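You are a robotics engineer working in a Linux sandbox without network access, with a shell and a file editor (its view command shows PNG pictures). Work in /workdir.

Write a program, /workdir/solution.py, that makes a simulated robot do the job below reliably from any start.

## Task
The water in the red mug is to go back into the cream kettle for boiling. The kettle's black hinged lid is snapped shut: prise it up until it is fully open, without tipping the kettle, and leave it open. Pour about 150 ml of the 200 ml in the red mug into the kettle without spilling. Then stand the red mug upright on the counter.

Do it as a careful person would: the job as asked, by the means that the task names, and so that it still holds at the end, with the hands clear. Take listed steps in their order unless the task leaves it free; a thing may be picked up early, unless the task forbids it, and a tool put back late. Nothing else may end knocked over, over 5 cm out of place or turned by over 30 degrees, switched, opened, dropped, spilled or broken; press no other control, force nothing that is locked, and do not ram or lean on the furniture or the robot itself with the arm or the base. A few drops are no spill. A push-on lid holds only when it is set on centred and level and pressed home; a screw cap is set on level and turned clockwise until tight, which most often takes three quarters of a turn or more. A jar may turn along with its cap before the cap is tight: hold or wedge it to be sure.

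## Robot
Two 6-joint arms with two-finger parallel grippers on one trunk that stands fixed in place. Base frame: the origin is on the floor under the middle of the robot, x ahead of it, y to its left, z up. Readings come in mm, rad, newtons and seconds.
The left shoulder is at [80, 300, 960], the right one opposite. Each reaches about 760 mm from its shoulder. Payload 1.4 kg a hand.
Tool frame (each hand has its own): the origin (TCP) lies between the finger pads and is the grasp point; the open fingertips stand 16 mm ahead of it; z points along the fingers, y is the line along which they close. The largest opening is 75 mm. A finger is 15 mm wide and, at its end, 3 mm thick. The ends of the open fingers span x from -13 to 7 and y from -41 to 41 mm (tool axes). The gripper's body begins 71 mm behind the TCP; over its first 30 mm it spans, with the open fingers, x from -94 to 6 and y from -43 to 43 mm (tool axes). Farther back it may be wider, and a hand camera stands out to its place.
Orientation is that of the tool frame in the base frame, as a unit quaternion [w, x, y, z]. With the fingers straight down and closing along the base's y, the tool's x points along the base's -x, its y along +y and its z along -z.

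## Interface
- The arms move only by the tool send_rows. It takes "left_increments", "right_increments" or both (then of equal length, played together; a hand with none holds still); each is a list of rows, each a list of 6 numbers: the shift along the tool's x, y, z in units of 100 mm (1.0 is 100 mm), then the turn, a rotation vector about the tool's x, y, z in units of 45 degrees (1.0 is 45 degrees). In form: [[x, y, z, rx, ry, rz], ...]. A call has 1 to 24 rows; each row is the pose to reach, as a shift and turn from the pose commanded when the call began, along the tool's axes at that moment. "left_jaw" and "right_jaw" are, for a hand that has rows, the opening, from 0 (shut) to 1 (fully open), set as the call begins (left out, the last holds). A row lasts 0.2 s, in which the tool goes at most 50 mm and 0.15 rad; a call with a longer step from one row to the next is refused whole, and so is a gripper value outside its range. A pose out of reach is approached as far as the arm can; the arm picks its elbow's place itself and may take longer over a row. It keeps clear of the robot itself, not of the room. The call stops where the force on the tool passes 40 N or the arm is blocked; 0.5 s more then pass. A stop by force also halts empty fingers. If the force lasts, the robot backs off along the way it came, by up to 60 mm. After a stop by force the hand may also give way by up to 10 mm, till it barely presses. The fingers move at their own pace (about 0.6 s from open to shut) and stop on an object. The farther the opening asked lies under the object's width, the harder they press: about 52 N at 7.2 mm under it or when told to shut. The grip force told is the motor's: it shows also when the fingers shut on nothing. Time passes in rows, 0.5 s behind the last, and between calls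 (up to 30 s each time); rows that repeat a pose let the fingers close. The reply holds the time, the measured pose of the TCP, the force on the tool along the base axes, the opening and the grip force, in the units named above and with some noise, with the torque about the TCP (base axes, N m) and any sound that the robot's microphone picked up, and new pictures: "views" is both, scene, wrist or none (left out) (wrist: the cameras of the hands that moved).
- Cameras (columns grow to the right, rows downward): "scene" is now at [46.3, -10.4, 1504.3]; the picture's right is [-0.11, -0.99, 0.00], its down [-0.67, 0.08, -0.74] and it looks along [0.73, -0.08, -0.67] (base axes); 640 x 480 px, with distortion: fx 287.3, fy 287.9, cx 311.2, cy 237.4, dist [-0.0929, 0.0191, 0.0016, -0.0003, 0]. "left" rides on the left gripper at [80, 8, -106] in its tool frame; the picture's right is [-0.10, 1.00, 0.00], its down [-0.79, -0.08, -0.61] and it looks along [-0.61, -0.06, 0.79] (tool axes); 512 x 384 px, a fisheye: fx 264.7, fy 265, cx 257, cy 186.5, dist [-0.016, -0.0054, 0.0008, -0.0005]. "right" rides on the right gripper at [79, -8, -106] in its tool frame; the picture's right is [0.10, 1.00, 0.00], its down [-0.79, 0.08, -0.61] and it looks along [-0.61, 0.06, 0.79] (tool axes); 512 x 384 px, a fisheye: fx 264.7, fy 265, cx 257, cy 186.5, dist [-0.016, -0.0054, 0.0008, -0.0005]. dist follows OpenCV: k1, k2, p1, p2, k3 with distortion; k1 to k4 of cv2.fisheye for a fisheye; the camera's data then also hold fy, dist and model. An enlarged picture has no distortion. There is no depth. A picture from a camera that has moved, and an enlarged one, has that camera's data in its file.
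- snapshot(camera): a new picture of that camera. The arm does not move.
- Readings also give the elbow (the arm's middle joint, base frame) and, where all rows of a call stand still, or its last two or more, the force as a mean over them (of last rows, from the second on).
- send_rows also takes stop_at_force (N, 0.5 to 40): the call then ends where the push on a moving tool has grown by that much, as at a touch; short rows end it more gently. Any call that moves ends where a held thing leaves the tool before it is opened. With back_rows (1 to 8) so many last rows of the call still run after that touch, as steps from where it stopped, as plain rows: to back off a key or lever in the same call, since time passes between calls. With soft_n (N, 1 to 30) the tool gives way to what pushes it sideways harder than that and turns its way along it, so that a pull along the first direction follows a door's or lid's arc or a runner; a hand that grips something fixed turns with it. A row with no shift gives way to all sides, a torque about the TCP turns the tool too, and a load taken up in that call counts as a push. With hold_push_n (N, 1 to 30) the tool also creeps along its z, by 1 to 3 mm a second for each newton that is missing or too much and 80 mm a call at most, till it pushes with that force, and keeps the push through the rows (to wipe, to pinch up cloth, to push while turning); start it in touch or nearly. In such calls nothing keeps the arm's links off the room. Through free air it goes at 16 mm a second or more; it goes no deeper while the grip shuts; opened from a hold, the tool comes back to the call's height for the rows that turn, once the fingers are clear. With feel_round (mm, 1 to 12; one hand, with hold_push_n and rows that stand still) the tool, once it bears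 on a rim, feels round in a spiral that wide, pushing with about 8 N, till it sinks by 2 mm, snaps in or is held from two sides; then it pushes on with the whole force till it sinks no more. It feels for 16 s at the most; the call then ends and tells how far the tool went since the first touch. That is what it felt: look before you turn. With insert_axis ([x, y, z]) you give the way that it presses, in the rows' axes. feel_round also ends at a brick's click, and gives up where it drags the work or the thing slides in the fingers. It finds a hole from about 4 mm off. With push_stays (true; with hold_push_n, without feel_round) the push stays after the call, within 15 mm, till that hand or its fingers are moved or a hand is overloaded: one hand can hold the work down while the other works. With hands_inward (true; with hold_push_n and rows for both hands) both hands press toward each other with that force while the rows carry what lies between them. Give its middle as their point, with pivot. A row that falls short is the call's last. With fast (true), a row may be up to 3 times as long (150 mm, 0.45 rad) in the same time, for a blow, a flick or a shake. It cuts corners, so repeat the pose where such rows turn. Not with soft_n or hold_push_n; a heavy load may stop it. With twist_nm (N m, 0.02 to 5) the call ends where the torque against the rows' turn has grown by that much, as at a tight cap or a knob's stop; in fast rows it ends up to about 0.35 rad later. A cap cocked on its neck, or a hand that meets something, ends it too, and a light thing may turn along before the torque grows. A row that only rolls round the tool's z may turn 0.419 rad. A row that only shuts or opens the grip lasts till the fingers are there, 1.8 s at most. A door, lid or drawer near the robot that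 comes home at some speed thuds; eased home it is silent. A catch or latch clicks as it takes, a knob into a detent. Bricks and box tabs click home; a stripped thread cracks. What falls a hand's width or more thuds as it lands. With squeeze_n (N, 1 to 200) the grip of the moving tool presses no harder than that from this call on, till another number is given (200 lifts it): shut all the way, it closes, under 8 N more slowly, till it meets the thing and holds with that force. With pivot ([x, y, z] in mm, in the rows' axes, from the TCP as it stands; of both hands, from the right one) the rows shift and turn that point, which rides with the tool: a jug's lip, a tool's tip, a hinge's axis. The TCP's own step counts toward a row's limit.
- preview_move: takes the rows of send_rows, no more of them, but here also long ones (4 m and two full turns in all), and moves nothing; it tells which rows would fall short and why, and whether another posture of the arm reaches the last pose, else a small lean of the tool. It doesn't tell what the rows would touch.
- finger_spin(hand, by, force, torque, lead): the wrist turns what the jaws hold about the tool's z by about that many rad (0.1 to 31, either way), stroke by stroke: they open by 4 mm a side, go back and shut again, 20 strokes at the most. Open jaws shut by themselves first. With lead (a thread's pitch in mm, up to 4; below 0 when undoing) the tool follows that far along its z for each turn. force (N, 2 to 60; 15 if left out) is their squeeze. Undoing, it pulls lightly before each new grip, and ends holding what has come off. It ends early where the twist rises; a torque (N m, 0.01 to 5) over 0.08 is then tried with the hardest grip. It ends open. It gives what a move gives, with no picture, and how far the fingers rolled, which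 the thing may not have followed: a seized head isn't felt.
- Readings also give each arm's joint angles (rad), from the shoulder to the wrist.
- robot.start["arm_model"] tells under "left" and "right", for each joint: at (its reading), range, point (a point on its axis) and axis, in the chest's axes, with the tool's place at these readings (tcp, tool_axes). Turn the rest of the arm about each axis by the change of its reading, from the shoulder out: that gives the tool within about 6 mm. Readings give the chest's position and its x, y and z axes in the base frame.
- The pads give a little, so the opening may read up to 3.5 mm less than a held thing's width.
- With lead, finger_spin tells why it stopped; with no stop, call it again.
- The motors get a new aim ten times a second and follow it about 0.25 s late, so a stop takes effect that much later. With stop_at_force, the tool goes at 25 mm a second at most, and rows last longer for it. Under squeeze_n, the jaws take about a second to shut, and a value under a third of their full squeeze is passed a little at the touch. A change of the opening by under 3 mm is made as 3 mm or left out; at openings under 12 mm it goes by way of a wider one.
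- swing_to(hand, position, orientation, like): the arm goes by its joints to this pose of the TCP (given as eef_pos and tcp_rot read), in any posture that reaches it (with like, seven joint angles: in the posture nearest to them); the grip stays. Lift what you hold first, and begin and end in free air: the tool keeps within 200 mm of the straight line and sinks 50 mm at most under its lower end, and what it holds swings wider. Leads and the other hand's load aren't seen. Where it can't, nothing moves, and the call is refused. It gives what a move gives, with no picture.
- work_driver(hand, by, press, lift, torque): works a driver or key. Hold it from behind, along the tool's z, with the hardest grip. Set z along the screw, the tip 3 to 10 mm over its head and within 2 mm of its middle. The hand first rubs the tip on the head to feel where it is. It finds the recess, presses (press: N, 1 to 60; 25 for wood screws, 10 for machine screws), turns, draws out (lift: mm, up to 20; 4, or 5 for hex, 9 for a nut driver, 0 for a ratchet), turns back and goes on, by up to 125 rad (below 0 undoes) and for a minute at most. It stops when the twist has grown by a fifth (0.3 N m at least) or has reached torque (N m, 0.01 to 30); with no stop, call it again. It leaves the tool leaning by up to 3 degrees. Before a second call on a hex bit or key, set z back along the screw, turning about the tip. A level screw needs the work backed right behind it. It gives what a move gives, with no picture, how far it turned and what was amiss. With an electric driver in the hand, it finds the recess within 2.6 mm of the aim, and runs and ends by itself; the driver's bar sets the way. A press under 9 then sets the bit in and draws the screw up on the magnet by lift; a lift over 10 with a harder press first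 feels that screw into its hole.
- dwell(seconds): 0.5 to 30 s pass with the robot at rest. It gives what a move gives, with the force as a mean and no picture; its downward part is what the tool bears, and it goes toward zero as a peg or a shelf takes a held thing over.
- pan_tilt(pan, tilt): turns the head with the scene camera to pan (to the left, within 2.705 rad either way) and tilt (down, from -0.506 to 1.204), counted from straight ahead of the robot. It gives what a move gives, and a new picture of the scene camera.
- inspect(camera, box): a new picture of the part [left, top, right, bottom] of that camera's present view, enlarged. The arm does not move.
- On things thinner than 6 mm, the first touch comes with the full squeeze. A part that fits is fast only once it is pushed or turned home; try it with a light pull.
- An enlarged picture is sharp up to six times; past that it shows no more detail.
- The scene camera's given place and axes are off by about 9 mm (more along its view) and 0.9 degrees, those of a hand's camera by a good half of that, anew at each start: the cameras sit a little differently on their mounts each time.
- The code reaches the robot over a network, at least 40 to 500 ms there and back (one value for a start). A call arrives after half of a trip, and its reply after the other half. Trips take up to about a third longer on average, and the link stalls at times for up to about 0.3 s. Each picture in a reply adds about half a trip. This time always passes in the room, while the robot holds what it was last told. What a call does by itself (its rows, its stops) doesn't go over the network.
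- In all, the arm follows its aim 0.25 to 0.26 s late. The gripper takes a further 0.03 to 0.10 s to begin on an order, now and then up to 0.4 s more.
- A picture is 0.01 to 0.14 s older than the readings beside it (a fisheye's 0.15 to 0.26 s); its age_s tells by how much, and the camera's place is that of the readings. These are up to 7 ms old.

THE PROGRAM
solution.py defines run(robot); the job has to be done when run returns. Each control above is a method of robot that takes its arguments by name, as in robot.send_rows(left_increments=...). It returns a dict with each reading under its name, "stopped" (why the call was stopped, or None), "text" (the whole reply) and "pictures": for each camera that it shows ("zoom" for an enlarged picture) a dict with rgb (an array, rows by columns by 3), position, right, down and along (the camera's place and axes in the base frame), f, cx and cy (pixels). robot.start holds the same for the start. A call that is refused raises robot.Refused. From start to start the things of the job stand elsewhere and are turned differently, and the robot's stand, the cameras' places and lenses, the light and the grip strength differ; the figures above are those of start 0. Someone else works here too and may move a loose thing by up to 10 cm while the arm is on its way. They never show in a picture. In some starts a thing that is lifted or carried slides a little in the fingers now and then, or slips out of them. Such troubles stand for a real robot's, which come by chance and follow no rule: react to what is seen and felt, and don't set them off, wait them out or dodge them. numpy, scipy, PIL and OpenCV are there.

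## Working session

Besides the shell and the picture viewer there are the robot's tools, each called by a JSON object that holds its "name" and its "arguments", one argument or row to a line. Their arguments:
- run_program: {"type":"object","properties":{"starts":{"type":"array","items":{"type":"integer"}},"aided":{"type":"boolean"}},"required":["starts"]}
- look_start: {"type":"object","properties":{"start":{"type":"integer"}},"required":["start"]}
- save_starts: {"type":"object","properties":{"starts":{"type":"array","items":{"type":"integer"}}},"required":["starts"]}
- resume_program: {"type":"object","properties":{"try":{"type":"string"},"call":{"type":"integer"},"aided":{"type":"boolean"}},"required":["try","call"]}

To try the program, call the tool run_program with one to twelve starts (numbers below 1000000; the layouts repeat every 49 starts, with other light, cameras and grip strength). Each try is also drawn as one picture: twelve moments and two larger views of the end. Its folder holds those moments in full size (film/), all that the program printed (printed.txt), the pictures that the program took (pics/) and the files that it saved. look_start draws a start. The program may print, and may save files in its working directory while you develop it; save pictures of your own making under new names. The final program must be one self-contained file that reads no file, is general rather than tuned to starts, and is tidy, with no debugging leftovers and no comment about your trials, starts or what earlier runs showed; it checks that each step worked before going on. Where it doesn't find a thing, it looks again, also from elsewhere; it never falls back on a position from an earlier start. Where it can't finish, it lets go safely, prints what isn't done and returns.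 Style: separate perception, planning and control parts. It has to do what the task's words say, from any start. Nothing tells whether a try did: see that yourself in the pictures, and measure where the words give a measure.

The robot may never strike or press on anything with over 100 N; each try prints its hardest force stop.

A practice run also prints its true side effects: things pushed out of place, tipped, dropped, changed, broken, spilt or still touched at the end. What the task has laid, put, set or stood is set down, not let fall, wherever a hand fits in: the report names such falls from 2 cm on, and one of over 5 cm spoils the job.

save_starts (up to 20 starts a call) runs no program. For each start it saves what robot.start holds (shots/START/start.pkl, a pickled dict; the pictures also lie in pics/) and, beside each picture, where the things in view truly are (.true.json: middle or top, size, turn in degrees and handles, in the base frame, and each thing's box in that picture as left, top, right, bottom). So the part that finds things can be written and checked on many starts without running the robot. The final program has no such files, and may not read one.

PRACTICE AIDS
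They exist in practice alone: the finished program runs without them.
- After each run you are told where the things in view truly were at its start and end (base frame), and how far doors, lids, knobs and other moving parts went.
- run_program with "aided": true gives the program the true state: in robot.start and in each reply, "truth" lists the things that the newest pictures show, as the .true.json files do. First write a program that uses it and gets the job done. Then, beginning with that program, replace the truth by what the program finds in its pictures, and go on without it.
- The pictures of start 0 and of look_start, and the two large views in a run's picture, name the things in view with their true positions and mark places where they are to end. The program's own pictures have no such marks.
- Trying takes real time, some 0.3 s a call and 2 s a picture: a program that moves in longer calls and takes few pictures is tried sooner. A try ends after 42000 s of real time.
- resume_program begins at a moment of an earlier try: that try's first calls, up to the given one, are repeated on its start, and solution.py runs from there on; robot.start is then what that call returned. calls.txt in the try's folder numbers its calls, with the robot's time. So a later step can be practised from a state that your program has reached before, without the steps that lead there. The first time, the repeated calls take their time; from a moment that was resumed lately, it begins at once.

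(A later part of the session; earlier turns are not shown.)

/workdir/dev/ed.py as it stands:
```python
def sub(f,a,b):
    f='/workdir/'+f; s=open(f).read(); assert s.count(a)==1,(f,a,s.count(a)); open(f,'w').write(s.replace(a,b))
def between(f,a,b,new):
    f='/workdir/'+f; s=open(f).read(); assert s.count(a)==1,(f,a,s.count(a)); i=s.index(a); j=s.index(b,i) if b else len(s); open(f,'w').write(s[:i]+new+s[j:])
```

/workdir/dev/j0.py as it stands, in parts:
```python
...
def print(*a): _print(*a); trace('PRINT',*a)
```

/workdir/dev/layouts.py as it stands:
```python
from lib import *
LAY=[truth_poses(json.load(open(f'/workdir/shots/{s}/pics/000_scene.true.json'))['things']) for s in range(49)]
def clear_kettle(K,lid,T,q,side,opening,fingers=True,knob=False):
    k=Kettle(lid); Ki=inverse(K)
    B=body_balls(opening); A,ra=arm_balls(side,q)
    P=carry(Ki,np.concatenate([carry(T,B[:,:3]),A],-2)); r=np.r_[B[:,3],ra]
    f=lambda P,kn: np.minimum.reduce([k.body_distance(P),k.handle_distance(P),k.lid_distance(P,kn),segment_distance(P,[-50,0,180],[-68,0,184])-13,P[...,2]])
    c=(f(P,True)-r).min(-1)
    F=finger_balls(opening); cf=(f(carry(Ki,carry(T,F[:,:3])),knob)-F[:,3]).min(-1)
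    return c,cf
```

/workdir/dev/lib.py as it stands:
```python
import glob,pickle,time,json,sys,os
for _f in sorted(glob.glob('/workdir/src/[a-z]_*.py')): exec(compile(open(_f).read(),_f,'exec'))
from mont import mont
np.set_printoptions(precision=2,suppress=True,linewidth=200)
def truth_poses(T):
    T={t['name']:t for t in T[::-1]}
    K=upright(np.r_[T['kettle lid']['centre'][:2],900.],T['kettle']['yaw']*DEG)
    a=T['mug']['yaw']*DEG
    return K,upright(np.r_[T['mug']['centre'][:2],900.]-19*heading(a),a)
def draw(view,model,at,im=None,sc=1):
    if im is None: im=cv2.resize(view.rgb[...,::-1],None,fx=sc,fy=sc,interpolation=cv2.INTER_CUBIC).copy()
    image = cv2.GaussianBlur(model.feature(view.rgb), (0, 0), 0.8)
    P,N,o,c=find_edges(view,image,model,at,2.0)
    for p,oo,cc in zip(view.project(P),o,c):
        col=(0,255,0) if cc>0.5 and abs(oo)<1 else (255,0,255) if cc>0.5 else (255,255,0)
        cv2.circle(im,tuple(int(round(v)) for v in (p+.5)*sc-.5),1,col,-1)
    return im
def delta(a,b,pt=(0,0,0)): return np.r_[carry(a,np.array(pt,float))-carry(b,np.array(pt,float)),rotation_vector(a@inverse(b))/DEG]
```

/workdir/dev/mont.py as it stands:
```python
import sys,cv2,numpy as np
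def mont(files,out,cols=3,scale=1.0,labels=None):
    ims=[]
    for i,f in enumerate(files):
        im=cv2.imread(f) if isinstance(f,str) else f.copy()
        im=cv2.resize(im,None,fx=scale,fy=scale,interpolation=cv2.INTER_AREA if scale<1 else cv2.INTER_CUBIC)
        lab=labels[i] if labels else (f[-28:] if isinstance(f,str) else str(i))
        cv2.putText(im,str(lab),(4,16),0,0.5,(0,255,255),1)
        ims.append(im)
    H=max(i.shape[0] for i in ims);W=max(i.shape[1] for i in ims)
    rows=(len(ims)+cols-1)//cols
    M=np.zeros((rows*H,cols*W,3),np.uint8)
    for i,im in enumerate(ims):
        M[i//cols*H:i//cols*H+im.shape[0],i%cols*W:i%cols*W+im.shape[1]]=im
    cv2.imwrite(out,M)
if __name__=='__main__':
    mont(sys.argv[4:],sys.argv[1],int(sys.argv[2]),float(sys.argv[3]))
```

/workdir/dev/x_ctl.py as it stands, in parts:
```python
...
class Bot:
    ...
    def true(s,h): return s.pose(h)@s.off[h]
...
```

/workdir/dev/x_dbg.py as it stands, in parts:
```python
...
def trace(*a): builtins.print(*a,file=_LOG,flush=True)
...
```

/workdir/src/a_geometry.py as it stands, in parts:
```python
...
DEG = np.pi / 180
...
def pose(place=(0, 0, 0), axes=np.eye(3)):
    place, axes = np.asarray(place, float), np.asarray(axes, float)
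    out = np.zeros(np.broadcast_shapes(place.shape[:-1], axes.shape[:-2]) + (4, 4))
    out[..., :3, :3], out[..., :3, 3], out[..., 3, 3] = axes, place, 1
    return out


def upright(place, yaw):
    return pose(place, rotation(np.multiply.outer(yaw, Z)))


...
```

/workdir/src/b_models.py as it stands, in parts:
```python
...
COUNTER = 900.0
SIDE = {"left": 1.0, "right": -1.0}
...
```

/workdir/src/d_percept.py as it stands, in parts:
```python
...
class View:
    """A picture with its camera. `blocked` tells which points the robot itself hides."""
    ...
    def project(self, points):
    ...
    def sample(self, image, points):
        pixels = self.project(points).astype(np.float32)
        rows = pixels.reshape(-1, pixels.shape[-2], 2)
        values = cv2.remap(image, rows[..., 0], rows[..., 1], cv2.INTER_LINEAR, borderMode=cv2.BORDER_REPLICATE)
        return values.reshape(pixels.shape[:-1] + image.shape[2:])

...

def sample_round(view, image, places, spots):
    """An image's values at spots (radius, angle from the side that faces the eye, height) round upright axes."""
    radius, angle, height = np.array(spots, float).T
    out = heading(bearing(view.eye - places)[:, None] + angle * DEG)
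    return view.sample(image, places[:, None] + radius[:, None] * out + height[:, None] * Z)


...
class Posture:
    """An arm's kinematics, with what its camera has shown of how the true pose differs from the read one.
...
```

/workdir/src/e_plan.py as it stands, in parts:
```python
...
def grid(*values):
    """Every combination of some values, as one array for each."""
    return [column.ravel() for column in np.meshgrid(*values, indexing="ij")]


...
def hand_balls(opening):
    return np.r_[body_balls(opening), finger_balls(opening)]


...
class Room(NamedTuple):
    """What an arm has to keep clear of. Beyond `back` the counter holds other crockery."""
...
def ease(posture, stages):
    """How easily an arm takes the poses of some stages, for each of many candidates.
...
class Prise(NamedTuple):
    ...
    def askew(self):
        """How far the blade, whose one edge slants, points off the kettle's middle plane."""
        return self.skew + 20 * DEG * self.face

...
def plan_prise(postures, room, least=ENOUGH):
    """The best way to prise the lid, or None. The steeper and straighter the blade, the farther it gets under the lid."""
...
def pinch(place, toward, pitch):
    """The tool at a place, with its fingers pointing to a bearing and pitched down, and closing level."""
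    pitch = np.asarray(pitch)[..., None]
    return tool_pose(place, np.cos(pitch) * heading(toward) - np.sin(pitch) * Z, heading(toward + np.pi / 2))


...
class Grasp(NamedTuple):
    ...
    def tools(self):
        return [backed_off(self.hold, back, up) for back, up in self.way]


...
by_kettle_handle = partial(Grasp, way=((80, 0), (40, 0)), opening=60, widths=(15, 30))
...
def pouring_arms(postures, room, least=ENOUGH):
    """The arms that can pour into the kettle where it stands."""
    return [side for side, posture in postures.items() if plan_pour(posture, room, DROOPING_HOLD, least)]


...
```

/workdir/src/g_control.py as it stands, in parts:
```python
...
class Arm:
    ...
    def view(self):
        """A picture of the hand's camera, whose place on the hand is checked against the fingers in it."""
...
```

{"name": "run_program", "arguments": {
  "starts": [16,27,35,24,18,47,4,7,19,43,39,1],
  "aided": true
}}

```text
start 16: the program ran to its end; ended at 197 s after 104 calls; force stops 0; side effects: none; picture: runs/024_start16/film.png
truly, at the start (base frame, mm): kettle lid middle [581.0, 45.0, 1099.0], turned to -0.0 degrees (shut 0.0, open 82.0); mug middle [608.0, -178.0, 947.0], turned -55.0 degrees; kettle middle [579.0, 73.0, 998.0], turned 95.0 degrees; tea counter top [510.0, 0.0, 900.0], turned -90.0 degrees; sponge middle [450.0, 530.0, 916.0]
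truly, at the end (base frame, mm): kettle lid middle [578.0, 98.0, 1156.0], turned to 82.0 degrees (shut 0.0, open 82.0); mug middle [601.0, -179.0, 947.0], turned -122.0 degrees; kettle middle [581.0, 77.0, 998.0], turned 96.0 degrees; tea counter top [510.0, 0.0, 900.0], turned -90.0 degrees; sponge middle [450.0, 530.0, 916.0]
truly, parts that move: kettle lid turns from 0 (shut) to 82 (open) degrees: -0 at the start, -0 to 82 on the way, 82 at the end
Trouble: the right hand does not get to the kettle.
Done: the lid is open, about 150 ml are in the kettle and the mug stands on the counter.

start 27: the program ran to its end; ended at 159 s after 86 calls; force stops 0; side effects: none; picture: runs/024_start27/film.png
truly, at the start (base frame, mm): kettle lid middle [551.0, 63.0, 1099.0], turned to -0.0 degrees (shut 0.0, open 82.0); mug middle [425.0, -213.0, 947.0], turned -88.0 degrees; kettle middle [546.0, 91.0, 998.0], turned 101.0 degrees; tea counter top [560.0, -150.0, 900.0], turned -90.0 degrees; sponge middle [500.0, 380.0, 916.0]; kettle switch middle [636.0, 133.0, 922.0], turned to -0.0 degrees (shut 0.0, open 14.0); left tea cupboard door middle [395.0, 245.0, 477.0], turned to 0.0 degrees (shut 0.0, open 100.0); middle tea cupboard door middle [395.0, -230.0, 477.0], turned to 0.0 degrees (shut 0.0, open 100.0); mug middle [750.0, -292.0, 947.0], turned 38.0 degrees
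truly, at the end (base frame, mm): kettle lid middle [541.0, 113.0, 1156.0], turned to 82.0 degrees (shut 0.0, open 82.0); mug middle [413.0, -213.0, 947.0], turned -128.0 degrees; kettle middle [546.0, 92.0, 998.0], turned 101.0 degrees; tea counter top [560.0, -150.0, 900.0], turned -90.0 degrees; sponge middle [500.0, 380.0, 916.0]
truly, parts that move: kettle lid turns from 0 (shut) to 82 (open) degrees: -0 at the start, -0 to 82 on the way, 82 at the end; kettle switch turns from 0 (shut) to 14 (open) degrees: -0 at the start, -0 to -0 on the way, 0 at the end; left tea cupboard door turns from 0 (shut) to 100 (open) degrees: 0 at the start, 0 to 0 on the way, 0 at the end; middle tea cupboard door turns from 0 (shut) to 100 (open) degrees: 0 at the start, 0 to 0 on the way, 0 at the end
Done: the lid is open, about 150 ml are in the kettle and the mug stands on the counter.

start 35: the program ran to its end; ended at 196 s after 114 calls; force stops 0; side effects: none; picture: runs/024_start35/film.png
truly, at the start (base frame, mm): kettle lid middle [554.0, 135.0, 1099.0], turned to -0.0 degrees (shut 0.0, open 82.0); mug middle [642.0, -160.0, 947.0], turned 98.0 degrees; kettle middle [558.0, 163.0, 998.0], turned 82.0 degrees; tea counter top [660.0, -50.0, 900.0], turned -90.0 degrees; sponge middle [600.0, 480.0, 916.0]; mug middle [791.0, -320.0, 947.0], turned 38.0 degrees; left tea cupboard door middle [495.0, 345.0, 477.0], turned to 0.0 degrees (shut 0.0, open 100.0)
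truly, at the end (base frame, mm): kettle lid middle [561.0, 185.0, 1156.0], turned to 81.9 degrees (shut 0.0, open 82.0); mug middle [618.0, -157.0, 947.0], turned 154.0 degrees; kettle middle [558.0, 163.0, 998.0], turned 82.0 degrees; tea counter top [660.0, -50.0, 900.0], turned -90.0 degrees; sponge middle [600.0, 480.0, 916.0]
truly, parts that move: kettle lid turns from 0 (shut) to 82 (open) degrees: -0 at the start, -0 to 81.9 on the way, 81.9 at the end; left tea cupboard door turns from 0 (shut) to 100 (open) degrees: 0 at the start, 0 to 0 on the way, 0 at the end
Done: the lid is open, about 150 ml are in the kettle and the mug stands on the counter.

start 24: the program ran to its end; ended at 298 s after 125 calls; force stops 0; side effects: none; picture: runs/024_start24/film.png
truly, at the start (base frame, mm): kettle lid middle [569.0, 244.0, 1099.0], turned to -0.0 degrees (shut 0.0, open 82.0); mug middle [446.0, -32.0, 947.0], turned -105.0 degrees; kettle middle [541.0, 243.0, 998.0], turned -175.0 degrees; tea counter top [560.0, 50.0, 900.0], turned -90.0 degrees; kettle switch middle [509.0, 337.0, 922.0], turned to -0.0 degrees (shut 0.0, open 14.0); sponge middle [500.0, 580.0, 916.0]; parts carton middle [548.0, -294.0, 533.0], turned -93.0 degrees; left tea cupboard door middle [395.0, 445.0, 477.0], turned to 0.0 degrees (shut 0.0, open 100.0)
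truly, at the end (base frame, mm): kettle lid middle [501.0, 229.0, 1156.0], turned to 81.8 degrees (shut 0.0, open 82.0); mug middle [426.0, -13.0, 947.0], turned 174.0 degrees; kettle middle [522.0, 232.0, 998.0], turned -173.0 degrees; tea counter top [560.0, 50.0, 900.0], turned -90.0 degrees; sponge middle [500.0, 580.0, 916.0]; kettle switch middle [487.0, 325.0, 922.0], turned to 0.0 degrees (shut 0.0, open 14.0)
truly, parts that move: kettle lid turns from 0 (shut) to 82 (open) degrees: -0 at the start, -0 to 82 on the way, 81.8 at the end; kettle switch turns from 0 (shut) to 14 (open) degrees: -0 at the start, -0 to -0 on the way, 0 at the end; left tea cupboard door turns from 0 (shut) to 100 (open) degrees: 0 at the start, 0 to 0 on the way, 0 at the end
Done: the lid is open, about 150 ml are in the kettle and the mug stands on the counter.

start 18: the program ran to its end; ended at 298 s after 134 calls; force stops 0; side effects: none; picture: runs/024_start18/film.png
truly, at the start (base frame, mm): kettle lid middle [525.0, 163.0, 1099.0], turned to -0.0 degrees (shut 0.0, open 82.0); mug middle [570.0, -132.0, 947.0], turned 84.0 degrees; kettle middle [497.0, 160.0, 998.0], turned -173.0 degrees; tea counter top [560.0, 50.0, 900.0], turned -90.0 degrees; kettle switch middle [461.0, 253.0, 922.0], turned to -0.0 degrees (shut 0.0, open 14.0); sponge middle [500.0, 580.0, 916.0]; mug middle [707.0, -220.0, 947.0], turned 38.0 degrees; parts carton middle [548.0, -294.0, 533.0], turned -93.0 degrees; left tea cupboard door middle [395.0, 445.0, 477.0], turned to 0.0 degrees (shut 0.0, open 100.0)
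truly, at the end (base frame, mm): kettle lid middle [481.0, 163.0, 1156.0], turned to 81.9 degrees (shut 0.0, open 82.0); mug middle [544.0, -142.0, 947.0], turned 127.0 degrees; kettle middle [502.0, 167.0, 998.0], turned -169.0 degrees; tea counter top [560.0, 50.0, 900.0], turned -90.0 degrees; sponge middle [500.0, 580.0, 916.0]; kettle switch middle [460.0, 258.0, 922.0], turned to 0.0 degrees (shut 0.0, open 14.0)
truly, parts that move: kettle lid turns from 0 (shut) to 82 (open) degrees: -0 at the start, -0 to 82 on the way, 81.9 at the end; kettle switch turns from 0 (shut) to 14 (open) degrees: -0 at the start, -0 to -0 on the way, 0 at the end; left tea cupboard door turns from 0 (shut) to 100 (open) degrees: 0 at the start, 0 to 0 on the way, 0 at the end
Done: the lid is open, about 150 ml are in the kettle and the mug stands on the counter.

start 47: the program ran to its end; ended at 145 s after 76 calls; force stops 0; side effects: none; picture: runs/024_start47/film.png
truly, at the start (base frame, mm): kettle lid middle [604.0, 123.0, 1099.0], turned to -0.0 degrees (shut 0.0, open 82.0); mug middle [461.0, -81.0, 947.0], turned -177.0 degrees; kettle middle [605.0, 151.0, 998.0], turned 90.0 degrees; tea counter top [560.0, 50.0, 900.0], turned -90.0 degrees; sponge middle [500.0, 580.0, 916.0]; parts carton middle [548.0, -294.0, 533.0], turned -93.0 degrees; left tea cupboard door middle [395.0, 445.0, 477.0], turned to 0.0 degrees (shut 0.0, open 100.0)
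truly, at the end (base frame, mm): kettle lid middle [610.0, 135.0, 1099.0], turned to -0.0 degrees (shut 0.0, open 82.0); mug middle [461.0, -81.0, 947.0], turned -177.0 degrees; kettle middle [617.0, 162.0, 998.0], turned 77.0 degrees; tea counter top [560.0, 50.0, 900.0], turned -90.0 degrees; sponge middle [500.0, 580.0, 916.0]
truly, parts that move: kettle lid turns from 0 (shut) to 82 (open) degrees: -0 at the start, -0 to -0 on the way, -0 at the end; left tea cupboard door turns from 0 (shut) to 100 (open) degrees: 0 at the start, 0 to 0 on the way, 0 at the end
Trouble: the kettle is out of reach.
Trouble: the kettle is out of reach.
Trouble: the kettle is out of reach.
Trouble: the kettle is out of reach.
Trouble: the kettle is out of reach.
Trouble: the kettle is out of reach.
Trouble: the kettle is out of reach.
Trouble: the kettle is out of reach.
Giving up: too many tries. Not done: opening the lid, pouring.

start 4: the program ran to its end; ended at 147 s after 78 calls; force stops 0; side effects: none; picture: runs/024_start4/film.png
truly, at the start (base frame, mm): kettle lid middle [541.0, 279.0, 1099.0], turned to -0.0 degrees (shut 0.0, open 82.0); mug middle [448.0, 37.0, 947.0], turned 62.0 degrees; kettle middle [547.0, 251.0, 998.0], turned -78.0 degrees; tea counter top [560.0, 100.0, 900.0], turned -90.0 degrees; kettle switch middle [457.0, 208.0, 922.0], turned to -0.0 degrees (shut 0.0, open 14.0); sponge middle [500.0, 630.0, 916.0]; parts carton middle [558.0, 246.0, 533.0], turned -90.0 degrees; right tea cupboard door middle [395.0, -455.0, 477.0], turned to 0.0 degrees (shut 0.0, open 100.0)
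truly, at the end (base frame, mm): kettle lid middle [552.0, 230.0, 1156.0], turned to 82.0 degrees (shut 0.0, open 82.0); mug middle [423.0, 42.0, 947.0], turned 114.0 degrees; kettle middle [547.0, 251.0, 998.0], turned -78.0 degrees; tea counter top [560.0, 100.0, 900.0], turned -90.0 degrees; sponge middle [500.0, 630.0, 916.0]; kettle switch middle [457.0, 207.0, 922.0], turned to 0.0 degrees (shut 0.0, open 14.0)
truly, parts that move: kettle lid turns from 0 (shut) to 82 (open) degrees: -0 at the start, -0 to 82 on the way, 82 at the end; kettle switch turns from 0 (shut) to 14 (open) degrees: -0 at the start, -0 to -0 on the way, 0 at the end; right tea cupboard door turns from 0 (shut) to 100 (open) degrees: 0 at the start, 0 to 0 on the way, 0 at the end
Done: the lid is open, about 150 ml are in the kettle and the mug stands on the counter.

start 7: the program ran to its end; ended at 172 s after 86 calls; force stops 0; side effects: none; picture: runs/024_start7/film.png
truly, at the start (base frame, mm): kettle lid middle [551.0, 188.0, 1099.0], turned to -0.0 degrees (shut 0.0, open 82.0); mug middle [683.0, -161.0, 947.0], turned -63.0 degrees; kettle middle [579.0, 187.0, 998.0], turned -2.0 degrees; tea counter top [660.0, -50.0, 900.0], turned -90.0 degrees; sponge middle [600.0, 480.0, 916.0]; kettle switch middle [600.0, 90.0, 922.0], turned to -0.0 degrees (shut 0.0, open 14.0); left tea cupboard door middle [495.0, 345.0, 477.0], turned to 0.0 degrees (shut 0.0, open 100.0); parts carton middle [648.0, -394.0, 533.0], turned -93.0 degrees; mug middle [850.0, -273.0, 947.0], turned 38.0 degrees
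truly, at the end (base frame, mm): kettle lid middle [602.0, 187.0, 1156.0], turned to 82.0 degrees (shut 0.0, open 82.0); mug middle [553.0, -161.0, 947.0], turned -117.0 degrees; kettle middle [580.0, 187.0, 998.0], turned -2.0 degrees; tea counter top [660.0, -50.0, 900.0], turned -90.0 degrees; sponge middle [600.0, 480.0, 916.0]
truly, parts that move: kettle lid turns from 0 (shut) to 82 (open) degrees: -0 at the start, -0 to 82 on the way, 82 at the end; kettle switch turns from 0 (shut) to 14 (open) degrees: -0 at the start, -0 to -0 on the way, 0 at the end; left tea cupboard door turns from 0 (shut) to 100 (open) degrees: 0 at the start, 0 to 0 on the way, 0 at the end
Done: the lid is open, about 150 ml are in the kettle and the mug stands on the counter.

start 19: the program ran to its end; ended at 268 s after 134 calls; force stops 0; side effects: none; picture: runs/024_start19/film.png
truly, at the start (base frame, mm): kettle lid middle [598.0, 156.0, 1099.0], turned to -0.0 degrees (shut 0.0, open 82.0); mug middle [700.0, -208.0, 947.0], turned -68.0 degrees; kettle middle [579.0, 177.0, 998.0], turned 134.0 degrees; tea counter top [660.0, -150.0, 900.0], turned -90.0 degrees; sponge middle [600.0, 380.0, 916.0]; kettle switch middle [633.0, 261.0, 922.0], turned to -0.0 degrees (shut 0.0, open 14.0); left tea cupboard door middle [495.0, 245.0, 477.0], turned to 0.0 degrees (shut 0.0, open 100.0); middle tea cupboard door middle [495.0, -230.0, 477.0], turned to 0.0 degrees (shut 0.0, open 100.0); mug middle [850.0, -288.0, 947.0], turned 38.0 degrees
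truly, at the end (base frame, mm): kettle lid middle [564.0, 194.0, 1156.0], turned to 81.9 degrees (shut 0.0, open 82.0); mug middle [581.0, -206.0, 947.0], turned -119.0 degrees; kettle middle [579.0, 177.0, 998.0], turned 130.0 degrees; tea counter top [660.0, -150.0, 900.0], turned -90.0 degrees; sponge middle [600.0, 380.0, 916.0]
truly, parts that move: kettle lid turns from 0 (shut) to 82 (open) degrees: -0 at the start, -0 to 82 on the way, 81.9 at the end; kettle switch turns from 0 (shut) to 14 (open) degrees: -0 at the start, -0 to -0 on the way, 0 at the end; left tea cupboard door turns from 0 (shut) to 100 (open) degrees: 0 at the start, 0 to 0 on the way, 0 at the end; middle tea cupboard door turns from 0 (shut) to 100 (open) degrees: 0 at the start, 0 to 0 on the way, 0 at the end
Done: the lid is open, about 150 ml are in the kettle and the mug stands on the counter.

start 43: the program ran to its end; ended at 235 s after 134 calls; force stops 0; side effects: none; picture: runs/024_start43/film.png
truly, at the start (base frame, mm): kettle lid middle [519.0, 122.0, 1099.0], turned to -0.0 degrees (shut 0.0, open 82.0); mug middle [484.0, -207.0, 947.0], turned -107.0 degrees; kettle middle [500.0, 142.0, 998.0], turned 135.0 degrees; tea counter top [560.0, -150.0, 900.0], turned -90.0 degrees; sponge middle [500.0, 380.0, 916.0]; kettle switch middle [552.0, 227.0, 922.0], turned to -0.0 degrees (shut 0.0, open 14.0); left tea cupboard door middle [395.0, 245.0, 477.0], turned to 0.0 degrees (shut 0.0, open 100.0); middle tea cupboard door middle [395.0, -230.0, 477.0], turned to 0.0 degrees (shut 0.0, open 100.0); mug middle [750.0, -286.0, 947.0], turned 38.0 degrees
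truly, at the end (base frame, mm): kettle lid middle [484.0, 151.0, 1156.0], turned to 81.9 degrees (shut 0.0, open 82.0); mug middle [484.0, -203.0, 947.0], turned -132.0 degrees; kettle middle [499.0, 134.0, 998.0], turned 131.0 degrees; tea counter top [560.0, -150.0, 900.0], turned -90.0 degrees; sponge middle [500.0, 380.0, 916.0]; kettle switch middle [556.0, 216.0, 922.0], turned to 0.0 degrees (shut 0.0, open 14.0)
truly, parts that move: kettle lid turns from 0 (shut) to 82 (open) degrees: -0 at the start, -0 to 82 on the way, 81.9 at the end; kettle switch turns from 0 (shut) to 14 (open) degrees: -0 at the start, -0 to -0 on the way, 0 at the end; left tea cupboard door turns from 0 (shut) to 100 (open) degrees: 0 at the start, 0 to 0 on the way, 0 at the end; middle tea cupboard door turns from 0 (shut) to 100 (open) degrees: 0 at the start, 0 to 0 on the way, 0 at the end
Done: the lid is open, about 150 ml are in the kettle and the mug stands on the counter.

start 39: the program ran to its end; ended at 166 s after 90 calls; force stops 0; side effects: none; picture: runs/024_start39/film.png
truly, at the start (base frame, mm): kettle lid middle [597.0, 110.0, 1099.0], turned to -0.0 degrees (shut 0.0, open 82.0); mug middle [693.0, -224.0, 947.0], turned -78.0 degrees; kettle middle [615.0, 88.0, 998.0], turned -48.0 degrees; tea counter top [660.0, -150.0, 900.0], turned -90.0 degrees; sponge middle [600.0, 380.0, 916.0]; kettle switch middle [558.0, 6.0, 922.0], turned to -0.0 degrees (shut 0.0, open 14.0); middle tea cupboard door middle [495.0, -230.0, 477.0], turned to 0.0 degrees (shut 0.0, open 100.0); left tea cupboard door middle [495.0, 245.0, 477.0], turned to 0.0 degrees (shut 0.0, open 100.0); mug middle [850.0, -294.0, 947.0], turned 38.0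 degrees
truly, at the end (base frame, mm): kettle lid middle [632.0, 71.0, 1156.0], turned to 82.0 degrees (shut 0.0, open 82.0); mug middle [580.0, -138.0, 947.0], turned -115.0 degrees; kettle middle [617.0, 87.0, 998.0], turned -49.0 degrees; tea counter top [660.0, -150.0, 900.0], turned -90.0 degrees; sponge middle [600.0, 380.0, 916.0]
truly, parts that move: kettle lid turns from 0 (shut) to 82 (open) degrees: -0 at the start, -0 to 82 on the way, 82 at the end; kettle switch turns from 0 (shut) to 14 (open) degrees: -0 at the start, -0 to -0 on the way, 0 at the end; middle tea cupboard door turns from 0 (shut) to 100 (open) degrees: 0 at the start, 0 to 0 on the way, 0 at the end; left tea cupboard door turns from 0 (shut) to 100 (open) degrees: 0 at the start, 0 to 0 on the way, 0 at the end
Done: the lid is open, about 150 ml are in the kettle and the mug stands on the counter.

start 1: the program ran to its end; ended at 109 s after 53 calls; force stops 0; side effects: none; picture: runs/024_start1/film.png
truly, at the start (base frame, mm): kettle lid middle [446.0, 49.0, 1099.0], turned to -0.0 degrees (shut 0.0, open 82.0); mug middle [415.0, -198.0, 947.0], turned -146.0 degrees; kettle middle [435.0, 74.0, 998.0], turned 115.0 degrees; tea counter top [510.0, 0.0, 900.0], turned -90.0 degrees; kettle switch middle [511.0, 138.0, 922.0], turned to -0.0 degrees (shut 0.0, open 14.0); sponge middle [450.0, 530.0, 916.0]; mug middle [649.0, 50.0, 947.0], turned 136.0 degrees; mug middle [649.0, -270.0, 947.0], turned 38.0 degrees
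truly, at the end (base frame, mm): kettle lid middle [425.0, 94.0, 1156.0], turned to 82.0 degrees (shut 0.0, open 82.0); mug middle [416.0, -197.0, 947.0], turned -146.0 degrees; kettle middle [434.0, 75.0, 998.0], turned 115.0 degrees; sponge middle [450.0, 530.0, 916.0]
truly, parts that move: kettle lid turns from 0 (shut) to 82 (open) degrees: -0 at the start, -0 to 82 on the way, 82 at the end; kettle switch turns from 0 (shut) to 14 (open) degrees: -0 at the start, -0 to -0 on the way, 0 at the end
Done: the lid is open, about 150 ml are in the kettle and the mug stands on the counter.
```

```bash
cd /workdir; cat > dev/tr.sh <<'E'
#!/bin/bash
# tr.sh run  : compact trace
grep -v "^   standing\|File\|^    \|sees_moved" /workdir/runs/$1/trace.txt | cut -c1-${2:-170}
E
chmod +x dev/tr.sh; dev/tr.sh 024_start47 150 | sed 's/ M\[[^]]*\] y[-0-9.]* t[0-9]*$//' | head -42; echo; for d in runs/024_*; do echo $d $(grep -A0 "< open_lid" $d/trace.txt | cut -d' ' -f5-11) $(awk '/> open_lid/{f=1} f&&/follow/{print}' $d/trace.txt | head -3 | sed 's/.*tip \(\[[^]]*\]\).*lid \([-0-9.]*\).*/\1 \2/') $(grep lid_angle $d/trace.txt | head -1 | cut -c14-55); done
```

```text
7s #4 > survey
8s #7 < survey K[601. 119.] 90 lid 0 M[474. -81.] -177 water 196  K[605. 122.] y90.0 t0 lid -0.0
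8s #7 > slide kettle
8s #7 > take kettle
   look Kettle 0.78 span 60 off [ 0.   1.7 25.1 -3.3 -1.7  0.2]
   settle 2 0.9
   look Kettle 0.77 span 16 off [-0.2 -0.3  0.7 -0.4 -0.1  0.2]
   settle 1 0.9
   follow 6 lag [-1.6 -0.6 -1.8] tip [118.1 -18.2 113.8]  K[605. 122.] y90.0 t0 lid -0.0
   settle 3 1.7
39s #20 < take left width 21.8  K[608. 124.] y91.0 t2 lid -0.0
   settle 3 9.0
44s #24 < slide left goal [591. 119.] 74 open 60 pitch 15 left [ 4.5  7.8  0.7  1.3 -1.1  1.2]  K[611. 134.] y77.0 t0 lid -0.0 M[461.0, -81.0, 947.0] 
55s #28 > survey
56s #31 < survey K[606. 131.] 77 lid 0 M[474. -81.] -177 water 196  K[611. 134.] y77.0 t0 lid -0.0
PRINT Trouble: the kettle is out of reach.
64s #34 > survey
68s #37 < survey K[606. 131.] 77 lid 0 M[474. -81.] -177 water 196  K[611. 134.] y77.0 t0 lid -0.0
PRINT Trouble: the kettle is out of reach.
75s #40 > survey
79s #43 < survey K[606. 131.] 77 lid 0 M[474. -81.] -177 water 196  K[611. 134.] y77.0 t0 lid -0.0
PRINT Trouble: the kettle is out of reach.
87s #46 > survey
91s #49 < survey K[606. 131.] 77 lid 0 M[474. -81.] -177 water 196  K[611. 134.] y77.0 t0 lid -0.0
PRINT Trouble: the kettle is out of reach.
98s #52 > survey
102s #55 < survey K[606. 131.] 77 lid 0 M[474. -81.] -177 water 196  K[611. 134.] y77.0 t0 lid -0.0
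PRINT Trouble: the kettle is out of reach.
109s #58 > survey
114s #61 < survey K[606. 131.] 77 lid 0 M[474. -81.] -177 water 196  K[611. 134.] y77.0 t0 lid -0.0
PRINT Trouble: the kettle is out of reach.
121s #64 > survey
125s #67 < survey K[606. 131.] 77 lid 0 M[474. -81.] -177 water 196  K[611. 134.] y77.0 t0 lid -0.0
PRINT Trouble: the kettle is out of reach.
132s #70 > survey
135s #73 < survey K[606. 131.] 77 lid 0 M[474. -81.] -177 water 196  K[611. 134.] y77.0 t0 lid -0.0
PRINT Trouble: the kettle is out of reach.
PRINT Giving up: too many tries. Not done: opening the lid, pouring.
real 266 calls 76 in calls 179

runs/024_start1 right askew -25 face 1 steep 66 [-43.4 -14.5 185.8] 0.0 [-29.3 -10.3 197.3] 9.8 [-23.6 -11.2 202.1] 13.2 12.0 [ 5. 13. 22. 15. -4.] 0.7 K[446. 49
runs/024_start16 right askew -30 face 1 steep 55 [-43.4 -14.8 189.1] -0.0 [-33.7 -14.9 205.2] 11.7 [-25.6 -13.6 206.8] 14.3 12.0 [13. 3. 19. 19. 10.] 0.64 K[584. 4
runs/024_start18 left askew 25 face -1 steep 66 [-45.4 14.2 187.1] -0.0 [-33.9 11.7 204.4] 10.6 [-23.9 11.2 205.3] 13.6 12.0 [ 2. 9. 17. 11. -2.] 0.66 K[546. 14
runs/024_start19 left askew -30 face 1 steep 66 [-44.8 -15.1 187.2] 0.0 [-32.6 -13.3 205.3] 11.4 [-23.8 -13.2 207. ] 14.0 12.0 [21. 9. 33. 25. 19.] 0.65 K[593. 17
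runs/024_start24 left askew 20 face -1 steep 66 [-44.6 11.7 183.9] -0.0 [-31.6 7.6 199.2] 10.1 [-23.2 7.3 205.9] 15.2 12.0 [-5. 4. 16. 5. 2.] 0.55 K[518. 24
runs/024_start27 right askew -30 face 1 steep 50 [-43. -15.3 190.4] -0.0 [-35.3 -14.6 205.4] 8.6 [-26.3 -12.8 206. ] 10.8 12.0 [ 6. 16. 19. 17. 0.] 0.72 K[551. 6
runs/024_start35 right askew -30 face 1 steep 55 [-41.6 -14.4 189. ] -0.0 [-29.8 -15.2 196.1] 7.1 [-25.9 -15.6 206.7] 13.5 12.0 [ 7. 9. 19. 15. -2.] 0.66 K[554. 13
runs/024_start39 left askew 20 face -1 steep 60 [-41.5 9.4 185.8] -0.0 [-29.6 10.8 207.1] 9.8 [-24.5 12.1 208. ] 11.2 7.0 [ 8. 20. 20. 8. -5.] 0.58 K[598. 109
runs/024_start4 left askew 20 face -1 steep 66 [-44.4 12.4 184.5] 0.0 [-32.8 10.6 201.6] 9.1 [-24.1 8.9 203.3] 11.9 12.0 [ 2. 14. 15. 7. 1.] 0.61 K[541. 27
runs/024_start43 right askew -30 face 1 steep 60 [-45.7 -13.2 188.8] -0.0 [-32.7 -12.7 201.2] 10.5 [-26.8 -11.5 209.6] 15.9 18.0 [13. 7. 15. 22. 12.] 0.79 K[514. 13
runs/024_start47
runs/024_start7 left askew 0 face 1 steep 55 [-37.4 -1.8 182.8] -0.0 [-27.8 1. 200.9] 10.3 [-22.2 -0.2 204.4] 12.8 12.0 [ 4. -1. 14. 4. -7.] 0.49 K[552. 18
```

```bash
cd /workdir; dev/tr.sh 024_start16 130 | sed 's/ M\[[^]]*\] y[-0-9.]* t[0-9]*$//' | head -28; for d in runs/024_*; do grep "   settle" $d/trace.txt; done | awk '{n[$2]++; if($3>4)b++; s+=$3} END{for(k in n)print k,n[k]; print b,NR,s/NR}'
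```

```text
5s #2 > survey
6s #5 < survey K[574.  49.] 95 lid 0 M[ 594. -158.] -54 water 200  K[581.  45.] y95.0 t0 lid -0.0
6s #5 > open_lid
   look Kettle 0.74 span 60 off [11.5 -2.1 11.1 -0.5 -3.2 -0.3]
   settle 2 1.1
   look Kettle 0.53 span 19 off [-2.  -3.8  1.1 -0.1  0.2  0.1]
   settle 3 1.2
   look Kettle 0.6 span 12 off [ 1.2  3.1  0.6 -0.  -0.3 -0.5]
   settle 5 5.4
34s #21 ! open_lid Trouble('the right hand does not get to the kettle')  K[581.  45.] y95.0 t0 lid -0.0 M[608.0, -178.0, 947.0] y-
PRINT Trouble: the right hand does not get to the kettle.
46s #26 > survey
47s #29 < survey K[574.  49.] 95 lid 0 M[ 594. -158.] -54 water 200  K[581.  45.] y95.0 t0 lid -0.0 M[608.0, -178.0, 947.0] y-55.0
47s #29 > open_lid
   look Kettle 0.77 span 47 off [ 3.   1.  -1.7 -0.3 -0.3 -1.1]
   settle 1 1.4
   look Kettle 0.64 span 20 off [ 0.9  0.6 -0.2  0.5  0.1  1.6]
   settle 3 0.5
   look Kettle 0.65 span 12 off [-0.1 -0.7  1.1 -0.  -0.2 -0. ]
   settle 1 1.2
   follow 5 lag [ 3.4 -3.9 14.3] tip [-43.4 -14.8 189.1]  K[582.  46.] y95.0 t0 lid -0.0
   follow 8 lag [ 3.6 -4.8  8.4] tip [-33.7 -14.9 205.2]  K[584.  48.] y96.0 t0 lid 11.7
   follow 5 lag [ 2.3 -3.6 -0.6] tip [-25.6 -13.6 206.8]  K[584.  49.] y96.0 t0 lid 14.3
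   lid_angle 12.0 [13.  3. 19. 19. 10.] 0.64  K[584.  49.] y96.0 t0 lid 14.6
90s #47 < open_lid right askew -30 face 1 steep 55  K[584.  49.] y96.0 t0 lid 82.0
97s #49 > survey
   lid_angle 82.0 [116.  88.  57.  61.] 0.76  K[584.  49.] y96.0 t0 lid 82.0
98s #52 < survey K[580.  55.] 96 lid 82 M[ 594. -158.] -54 water 200  K[584.  49.] y96.0 t0 lid 82.0 M[608.0, -178.0, 947.0] y-55.
1 56
2 48
3 39
4 10
5 17
12 170 1.69176
```

```bash
cd /workdir; dev/r z7 runs/024_start16 14 21; cat > dev/z8.py <<'E'
from layouts import *
P={h:Posture(h) for h in SIDE}
M=LAY[47][1]
for x,y in ((606,131),(580,125),(555,120)):
  print(x,y)
  for yaw in (50,60,70,77,90,100,110):
    K=upright((x,y,900),yaw*DEG); room=Room(K,0.,M,M[0,3]+70); out=f'  yaw {yaw}: '
    for least in (10,7,6,4,2,0):
        p=plan_prise(P,room,least)
        if p: out+=f'prise@{least} {p.side[0]} {p.askew()/DEG:.0f}/{p.steep/DEG:.0f}'; break
    out+=f' pour {pouring_arms(P,room,8)} {pouring_arms(P,room,3)}'
    aside, pitch = grid(np.arange(-90, 91, 15) * DEG, np.array([15, 30, 45]) * DEG)
    g = by_kettle_handle(pinch((124, 0, 120), np.pi + aside, pitch) @ pose(3 * Z))
    e=ease(P['left'],[(K@t,room,hand_balls(60),0) for t in (g.tools()[0],g.hold)])
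    out+=' grasp '+' '.join(f'{a/DEG:.0f}/{p/DEG:.0f}:{v:.0f}' for a,p,v in zip(aside,pitch,e) if v>2)
    print(out[:200])
E
dev/r z8
```

```text
14 aim-q [-0.03 -0.69  0.74 -0.6   0.09  0.12] cmd-q [ 0.19 -1.    0.19 -0.47 -0.39  0.47] 3.7 q [25. 35. 47. 38.  4. 38.]
15 aim-q [-0.02 -0.08  0.25 -0.01  0.09 -0.21] cmd-q [ 0.17 -0.87  0.23 -0.3  -0.33  0.22] 1.2 q [25. 34. 47. 38.  4. 38.]
16 aim-q [-0.02 -0.05  0.16  0.05  0.09 -0.21] cmd-q [ 0.17 -0.84  0.13 -0.24 -0.33  0.22] 1.0 q [25. 34. 48. 38.  4. 38.]
17 aim-q [ 0.    0.18  0.24  0.36 -0.03 -0.04] cmd-q [ 0.2   0.38 -0.62  0.07 -0.44  0.39] 4.8 q [25. 34. 47. 37.  3. 38.]
18 aim-q [ 0.05  0.14 -0.01 -0.03  0.07 -0.14] cmd-q [ 0.25  0.48  0.02  0.42 -0.37  0.27] 1.5 q [25. 34. 47. 38.  3. 38.]
19 aim-q [-0.05  0.08 -0.73 -0.03 -0.   -0.22] cmd-q [ 0.18  0.51 -0.7   0.41 -0.39  0.09] 4.8 q [25. 34. 48. 38.  3. 39.]
20 aim-q [-0.1   0.04 -0.22 -0.1   0.2  -0.04] cmd-q [ 0.1   0.53 -1.21  0.31 -0.19 -0.31] 1.8 q [25. 34. 47. 38.  3. 38.]
21 aim-q [-0.13  0.16  0.52 -0.01  0.05  0.15] cmd-q [ 0.    0.68 -0.63  0.33  0.31 -0.14] 5.5 q [26. 34. 47. 38.  3. 38.]
606 131
  yaw 50: prise@10 l -30/60 pour ['left', 'right'] ['left', 'right'] grasp 
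  yaw 60: prise@7 l -30/55 pour ['left', 'right'] ['left', 'right'] grasp 
  yaw 70:  pour ['left', 'right'] ['left', 'right'] grasp 
  yaw 77:  pour ['left'] ['left', 'right'] grasp 75/15:8
  yaw 90:  pour ['left', 'right'] ['left', 'right'] grasp 45/15:11 45/30:8 45/45:3 60/15:11 60/30:6 75/15:8
  yaw 100:  pour [] ['left', 'right'] grasp 30/15:11 30/30:8 30/45:4 45/15:11 45/30:8 45/45:3 60/15:11 60/30:6 75/15:8
  yaw 110:  pour [] ['right'] grasp 15/15:11 15/30:8 15/45:4 30/15:11 30/30:8 30/45:4 45/15:11 45/30:8 45/45:3 60/15:11 60/30:6 75/15:8
580 125
  yaw 50: prise@10 l -30/66 pour ['left', 'right'] ['left', 'right'] grasp 
  yaw 60: prise@10 l -30/60 pour ['left', 'right'] ['left', 'right'] grasp 
  yaw 70: prise@2 r -30/50 pour ['left', 'right'] ['left', 'right'] grasp 75/15:8
  yaw 77: prise@4 r -30/50 pour ['left', 'right'] ['left', 'right'] grasp 60/15:11 60/30:6 75/15:8
  yaw 90: prise@0 r -30/50 pour ['left', 'right'] ['left', 'right'] grasp 30/15:11 30/30:8 45/15:11 45/30:8 45/45:3 60/15:11 60/30:6 75/15:8
  yaw 100:  pour ['right'] ['left', 'right'] grasp 15/15:11 15/30:8 30/15:11 30/30:8 30/45:4 45/15:11 45/30:8 45/45:3 60/15:11 60/30:6 75/15:8
  yaw 110:  pour ['right'] ['right'] grasp 0/15:2 15/15:11 15/30:8 15/45:4 30/15:11 30/30:8 30/45:4 45/15:11 45/30:8 45/45:3 60/15:11 60/30:6 75/15:8
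555 120
  yaw 50: prise@10 l -25/66 pour ['left', 'right'] ['left', 'right'] grasp 
  yaw 60: prise@10 l -30/66 pour ['left', 'right'] ['left', 'right'] grasp 75/15:4
  yaw 70: prise@7 r -25/50 pour ['left', 'right'] ['left', 'right'] grasp 60/15:11 60/30:6 75/15:8
  yaw 77: prise@7 r -25/50 pour ['left', 'right'] ['left', 'right'] grasp 45/15:11 45/30:8 60/15:11 60/30:6 75/15:8
  yaw 90: prise@6 r -30/50 pour ['left', 'right'] ['left', 'right'] grasp 30/15:11 30/30:8 45/15:11 45/30:8 45/45:3 60/15:11 60/30:6 75/15:8
  yaw 100: prise@2 r -30/50 pour ['left', 'right'] ['left', 'right'] grasp 15/15:11 15/30:8 30/15:11 30/30:8 30/45:4 45/15:11 45/30:8 45/45:3 60/15:11 60/30:6 75/15:8
  yaw 110:  pour ['right'] ['left', 'right'] grasp 0/15:4 0/30:3 15/15:11 15/30:8 15/45:6 30/15:12 30/30:9 30/45:8 45/15:14 45/30:11 45/45:3 60/15:13 60/30:6 75/15:8
```

```bash
cd /workdir; cat > dev/z9.py <<'E'
from lib import *
ims=[]
for s in (1,7,12,19,29,35,40,47,5):
    st=pickle.load(open(f'shots/{s}/start.pkl','rb')); v=View(st['pictures']['scene']); im=v.rgb[...,::-1].copy()
    T=json.load(open(f'shots/{s}/pics/000_scene.true.json'))['things']; C=[t for t in T if 'counter top' in t['name']]
    if C:
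        for p in v.project(np.array([(C[0]['centre'][0]-185,y,900) for y in range(-400,401,100)])): cv2.circle(im,tuple(p.astype(int)),2,(0,0,255),-1)
    ims.append(im)
mont(ims,'out/v1.png',3,0.75)
E
dev/r z9
```

```text
(no output)
```

View /workdir/out/v1.png

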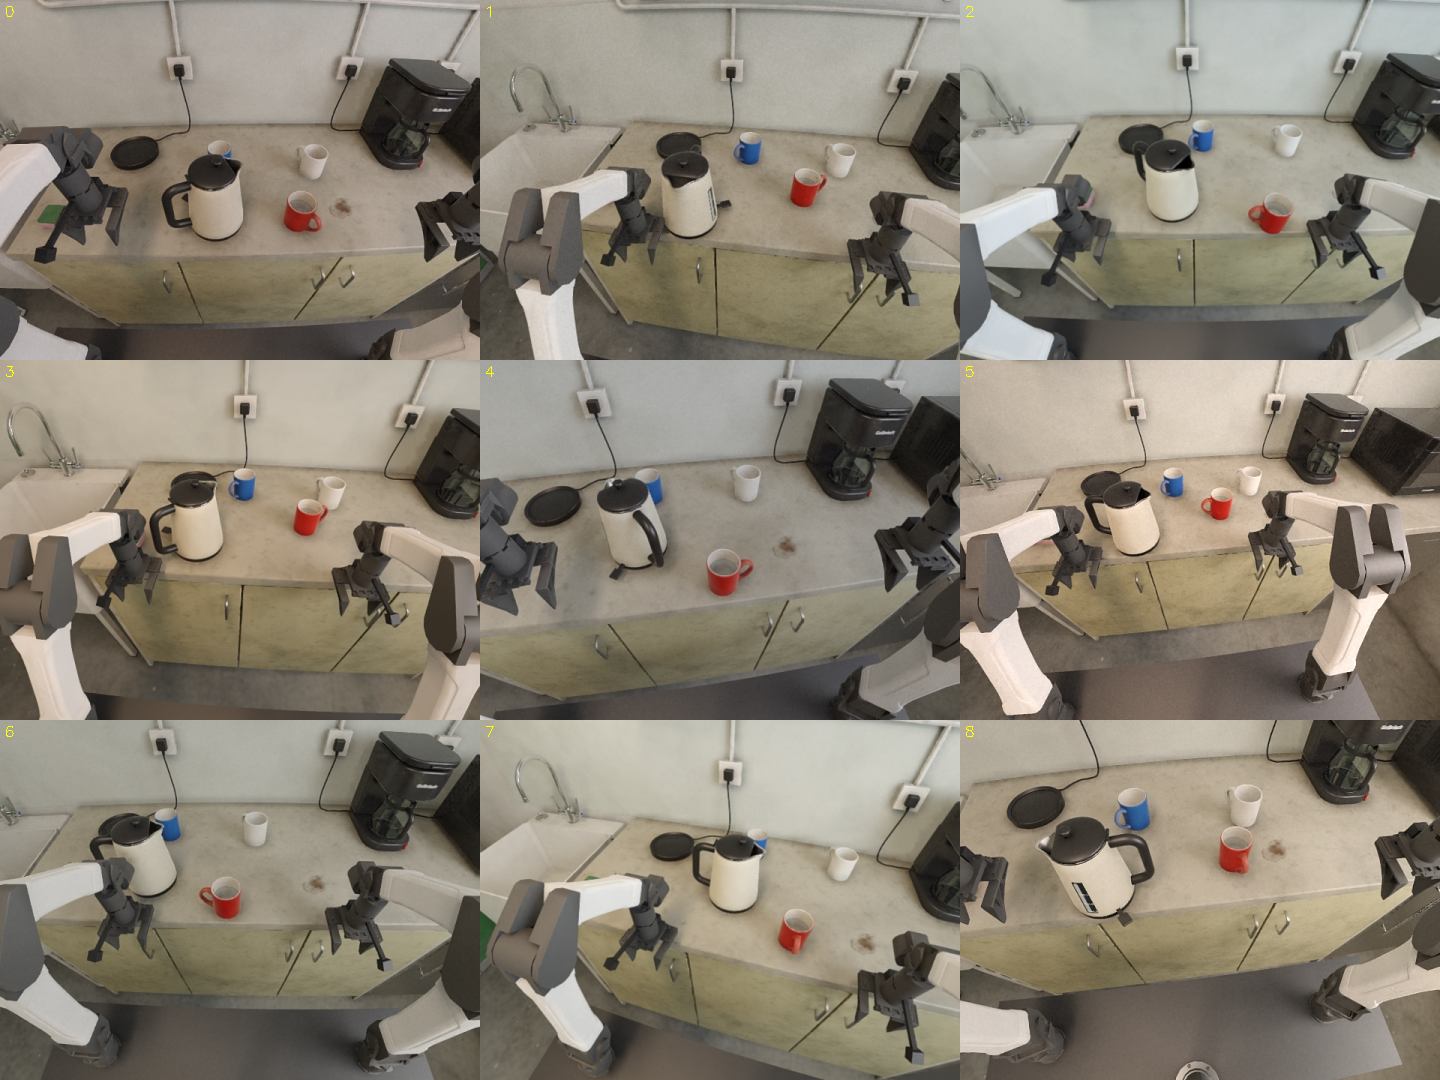

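```bash
cd /workdir/dev; python3 - <<'E'
from ed import sub,between
sub('src/d_percept.py','''def sample_round(view''','''def front_edge(view):
    """How far ahead the counter's top begins: where the yellow of the cupboards under it ends."""
    ahead, rgb = np.arange(230.0, 600, 2), view.rgb.astype(np.float32)
    places = np.stack(np.broadcast_arrays(ahead[:, None], np.arange(-250, 251, 10), COUNTER), -1)
    yellow = np.median(view.sample((rgb[..., 0] + rgb[..., 1] - 2 * rgb[..., 2]) / (rgb.sum(-1) + 30), places), axis=1)
    return ahead[8 + np.argmax(np.convolve(yellow, np.repeat([-1, 1], 8), "valid"))] + 20


def sample_round(view''')
E
cd ..; cat > dev/z10.py <<'E'
from layouts import *
import re
out=[]
for d in sorted(glob.glob('shots/*'),key=lambda s:int(s.split('/')[1])):
    s=int(d.split('/')[1]); st=pickle.load(open(f'{d}/start.pkl','rb')); v=View(st['pictures']['scene'])
    T=json.load(open(f'{d}/pics/000_scene.true.json')); txt=json.dumps(T); sp=[t['centre'][0]+60 for t in T['things'] if t['name']=='sponge']
    out.append(f"{s}:{front_edge(v):.0f}/{int(sp[0]) if sp else '-'}/K{LAY[s%49][0][0,3]:.0f}")
print(' '.join(out))
E
dev/r z10
```

```text
0:352/510/K580 1:342/510/K446 2:394/560/K541 3:348/510/K464 4:382/560/K541 5:320/510/K401 6:374/560/K498 7:472/660/K551 8:392/560/K544 9:428/610/K545 10:378/560/K516 11:376/560/K542 12:392/560/K493 13:484/660/K565 14:484/660/K576 15:472/660/K535 16:330/510/K581 17:412/610/K544 18:394/560/K525 19:472/660/K598 20:394/560/K581 21:390/560/K547 22:342/510/K556 23:480/660/K597 24:376/560/K569 25:480/660/K609 26:382/560/K499 27:386/560/K551 28:384/560/K464 29:338/510/K531 30:486/660/K564 31:388/560/K536 32:490/660/K559 33:394/560/K526 34:382/560/K589 35:476/660/K554 36:342/510/K512 37:464/660/K566 38:430/610/K507 39:510/660/K597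 40:376/560/K539 41:436/610/K562 42:438/610/K505 43:396/560/K519 44:474/660/K569 45:394/560/K538 46:472/660/K581 47:374/560/K604 48:344/510/K541
```

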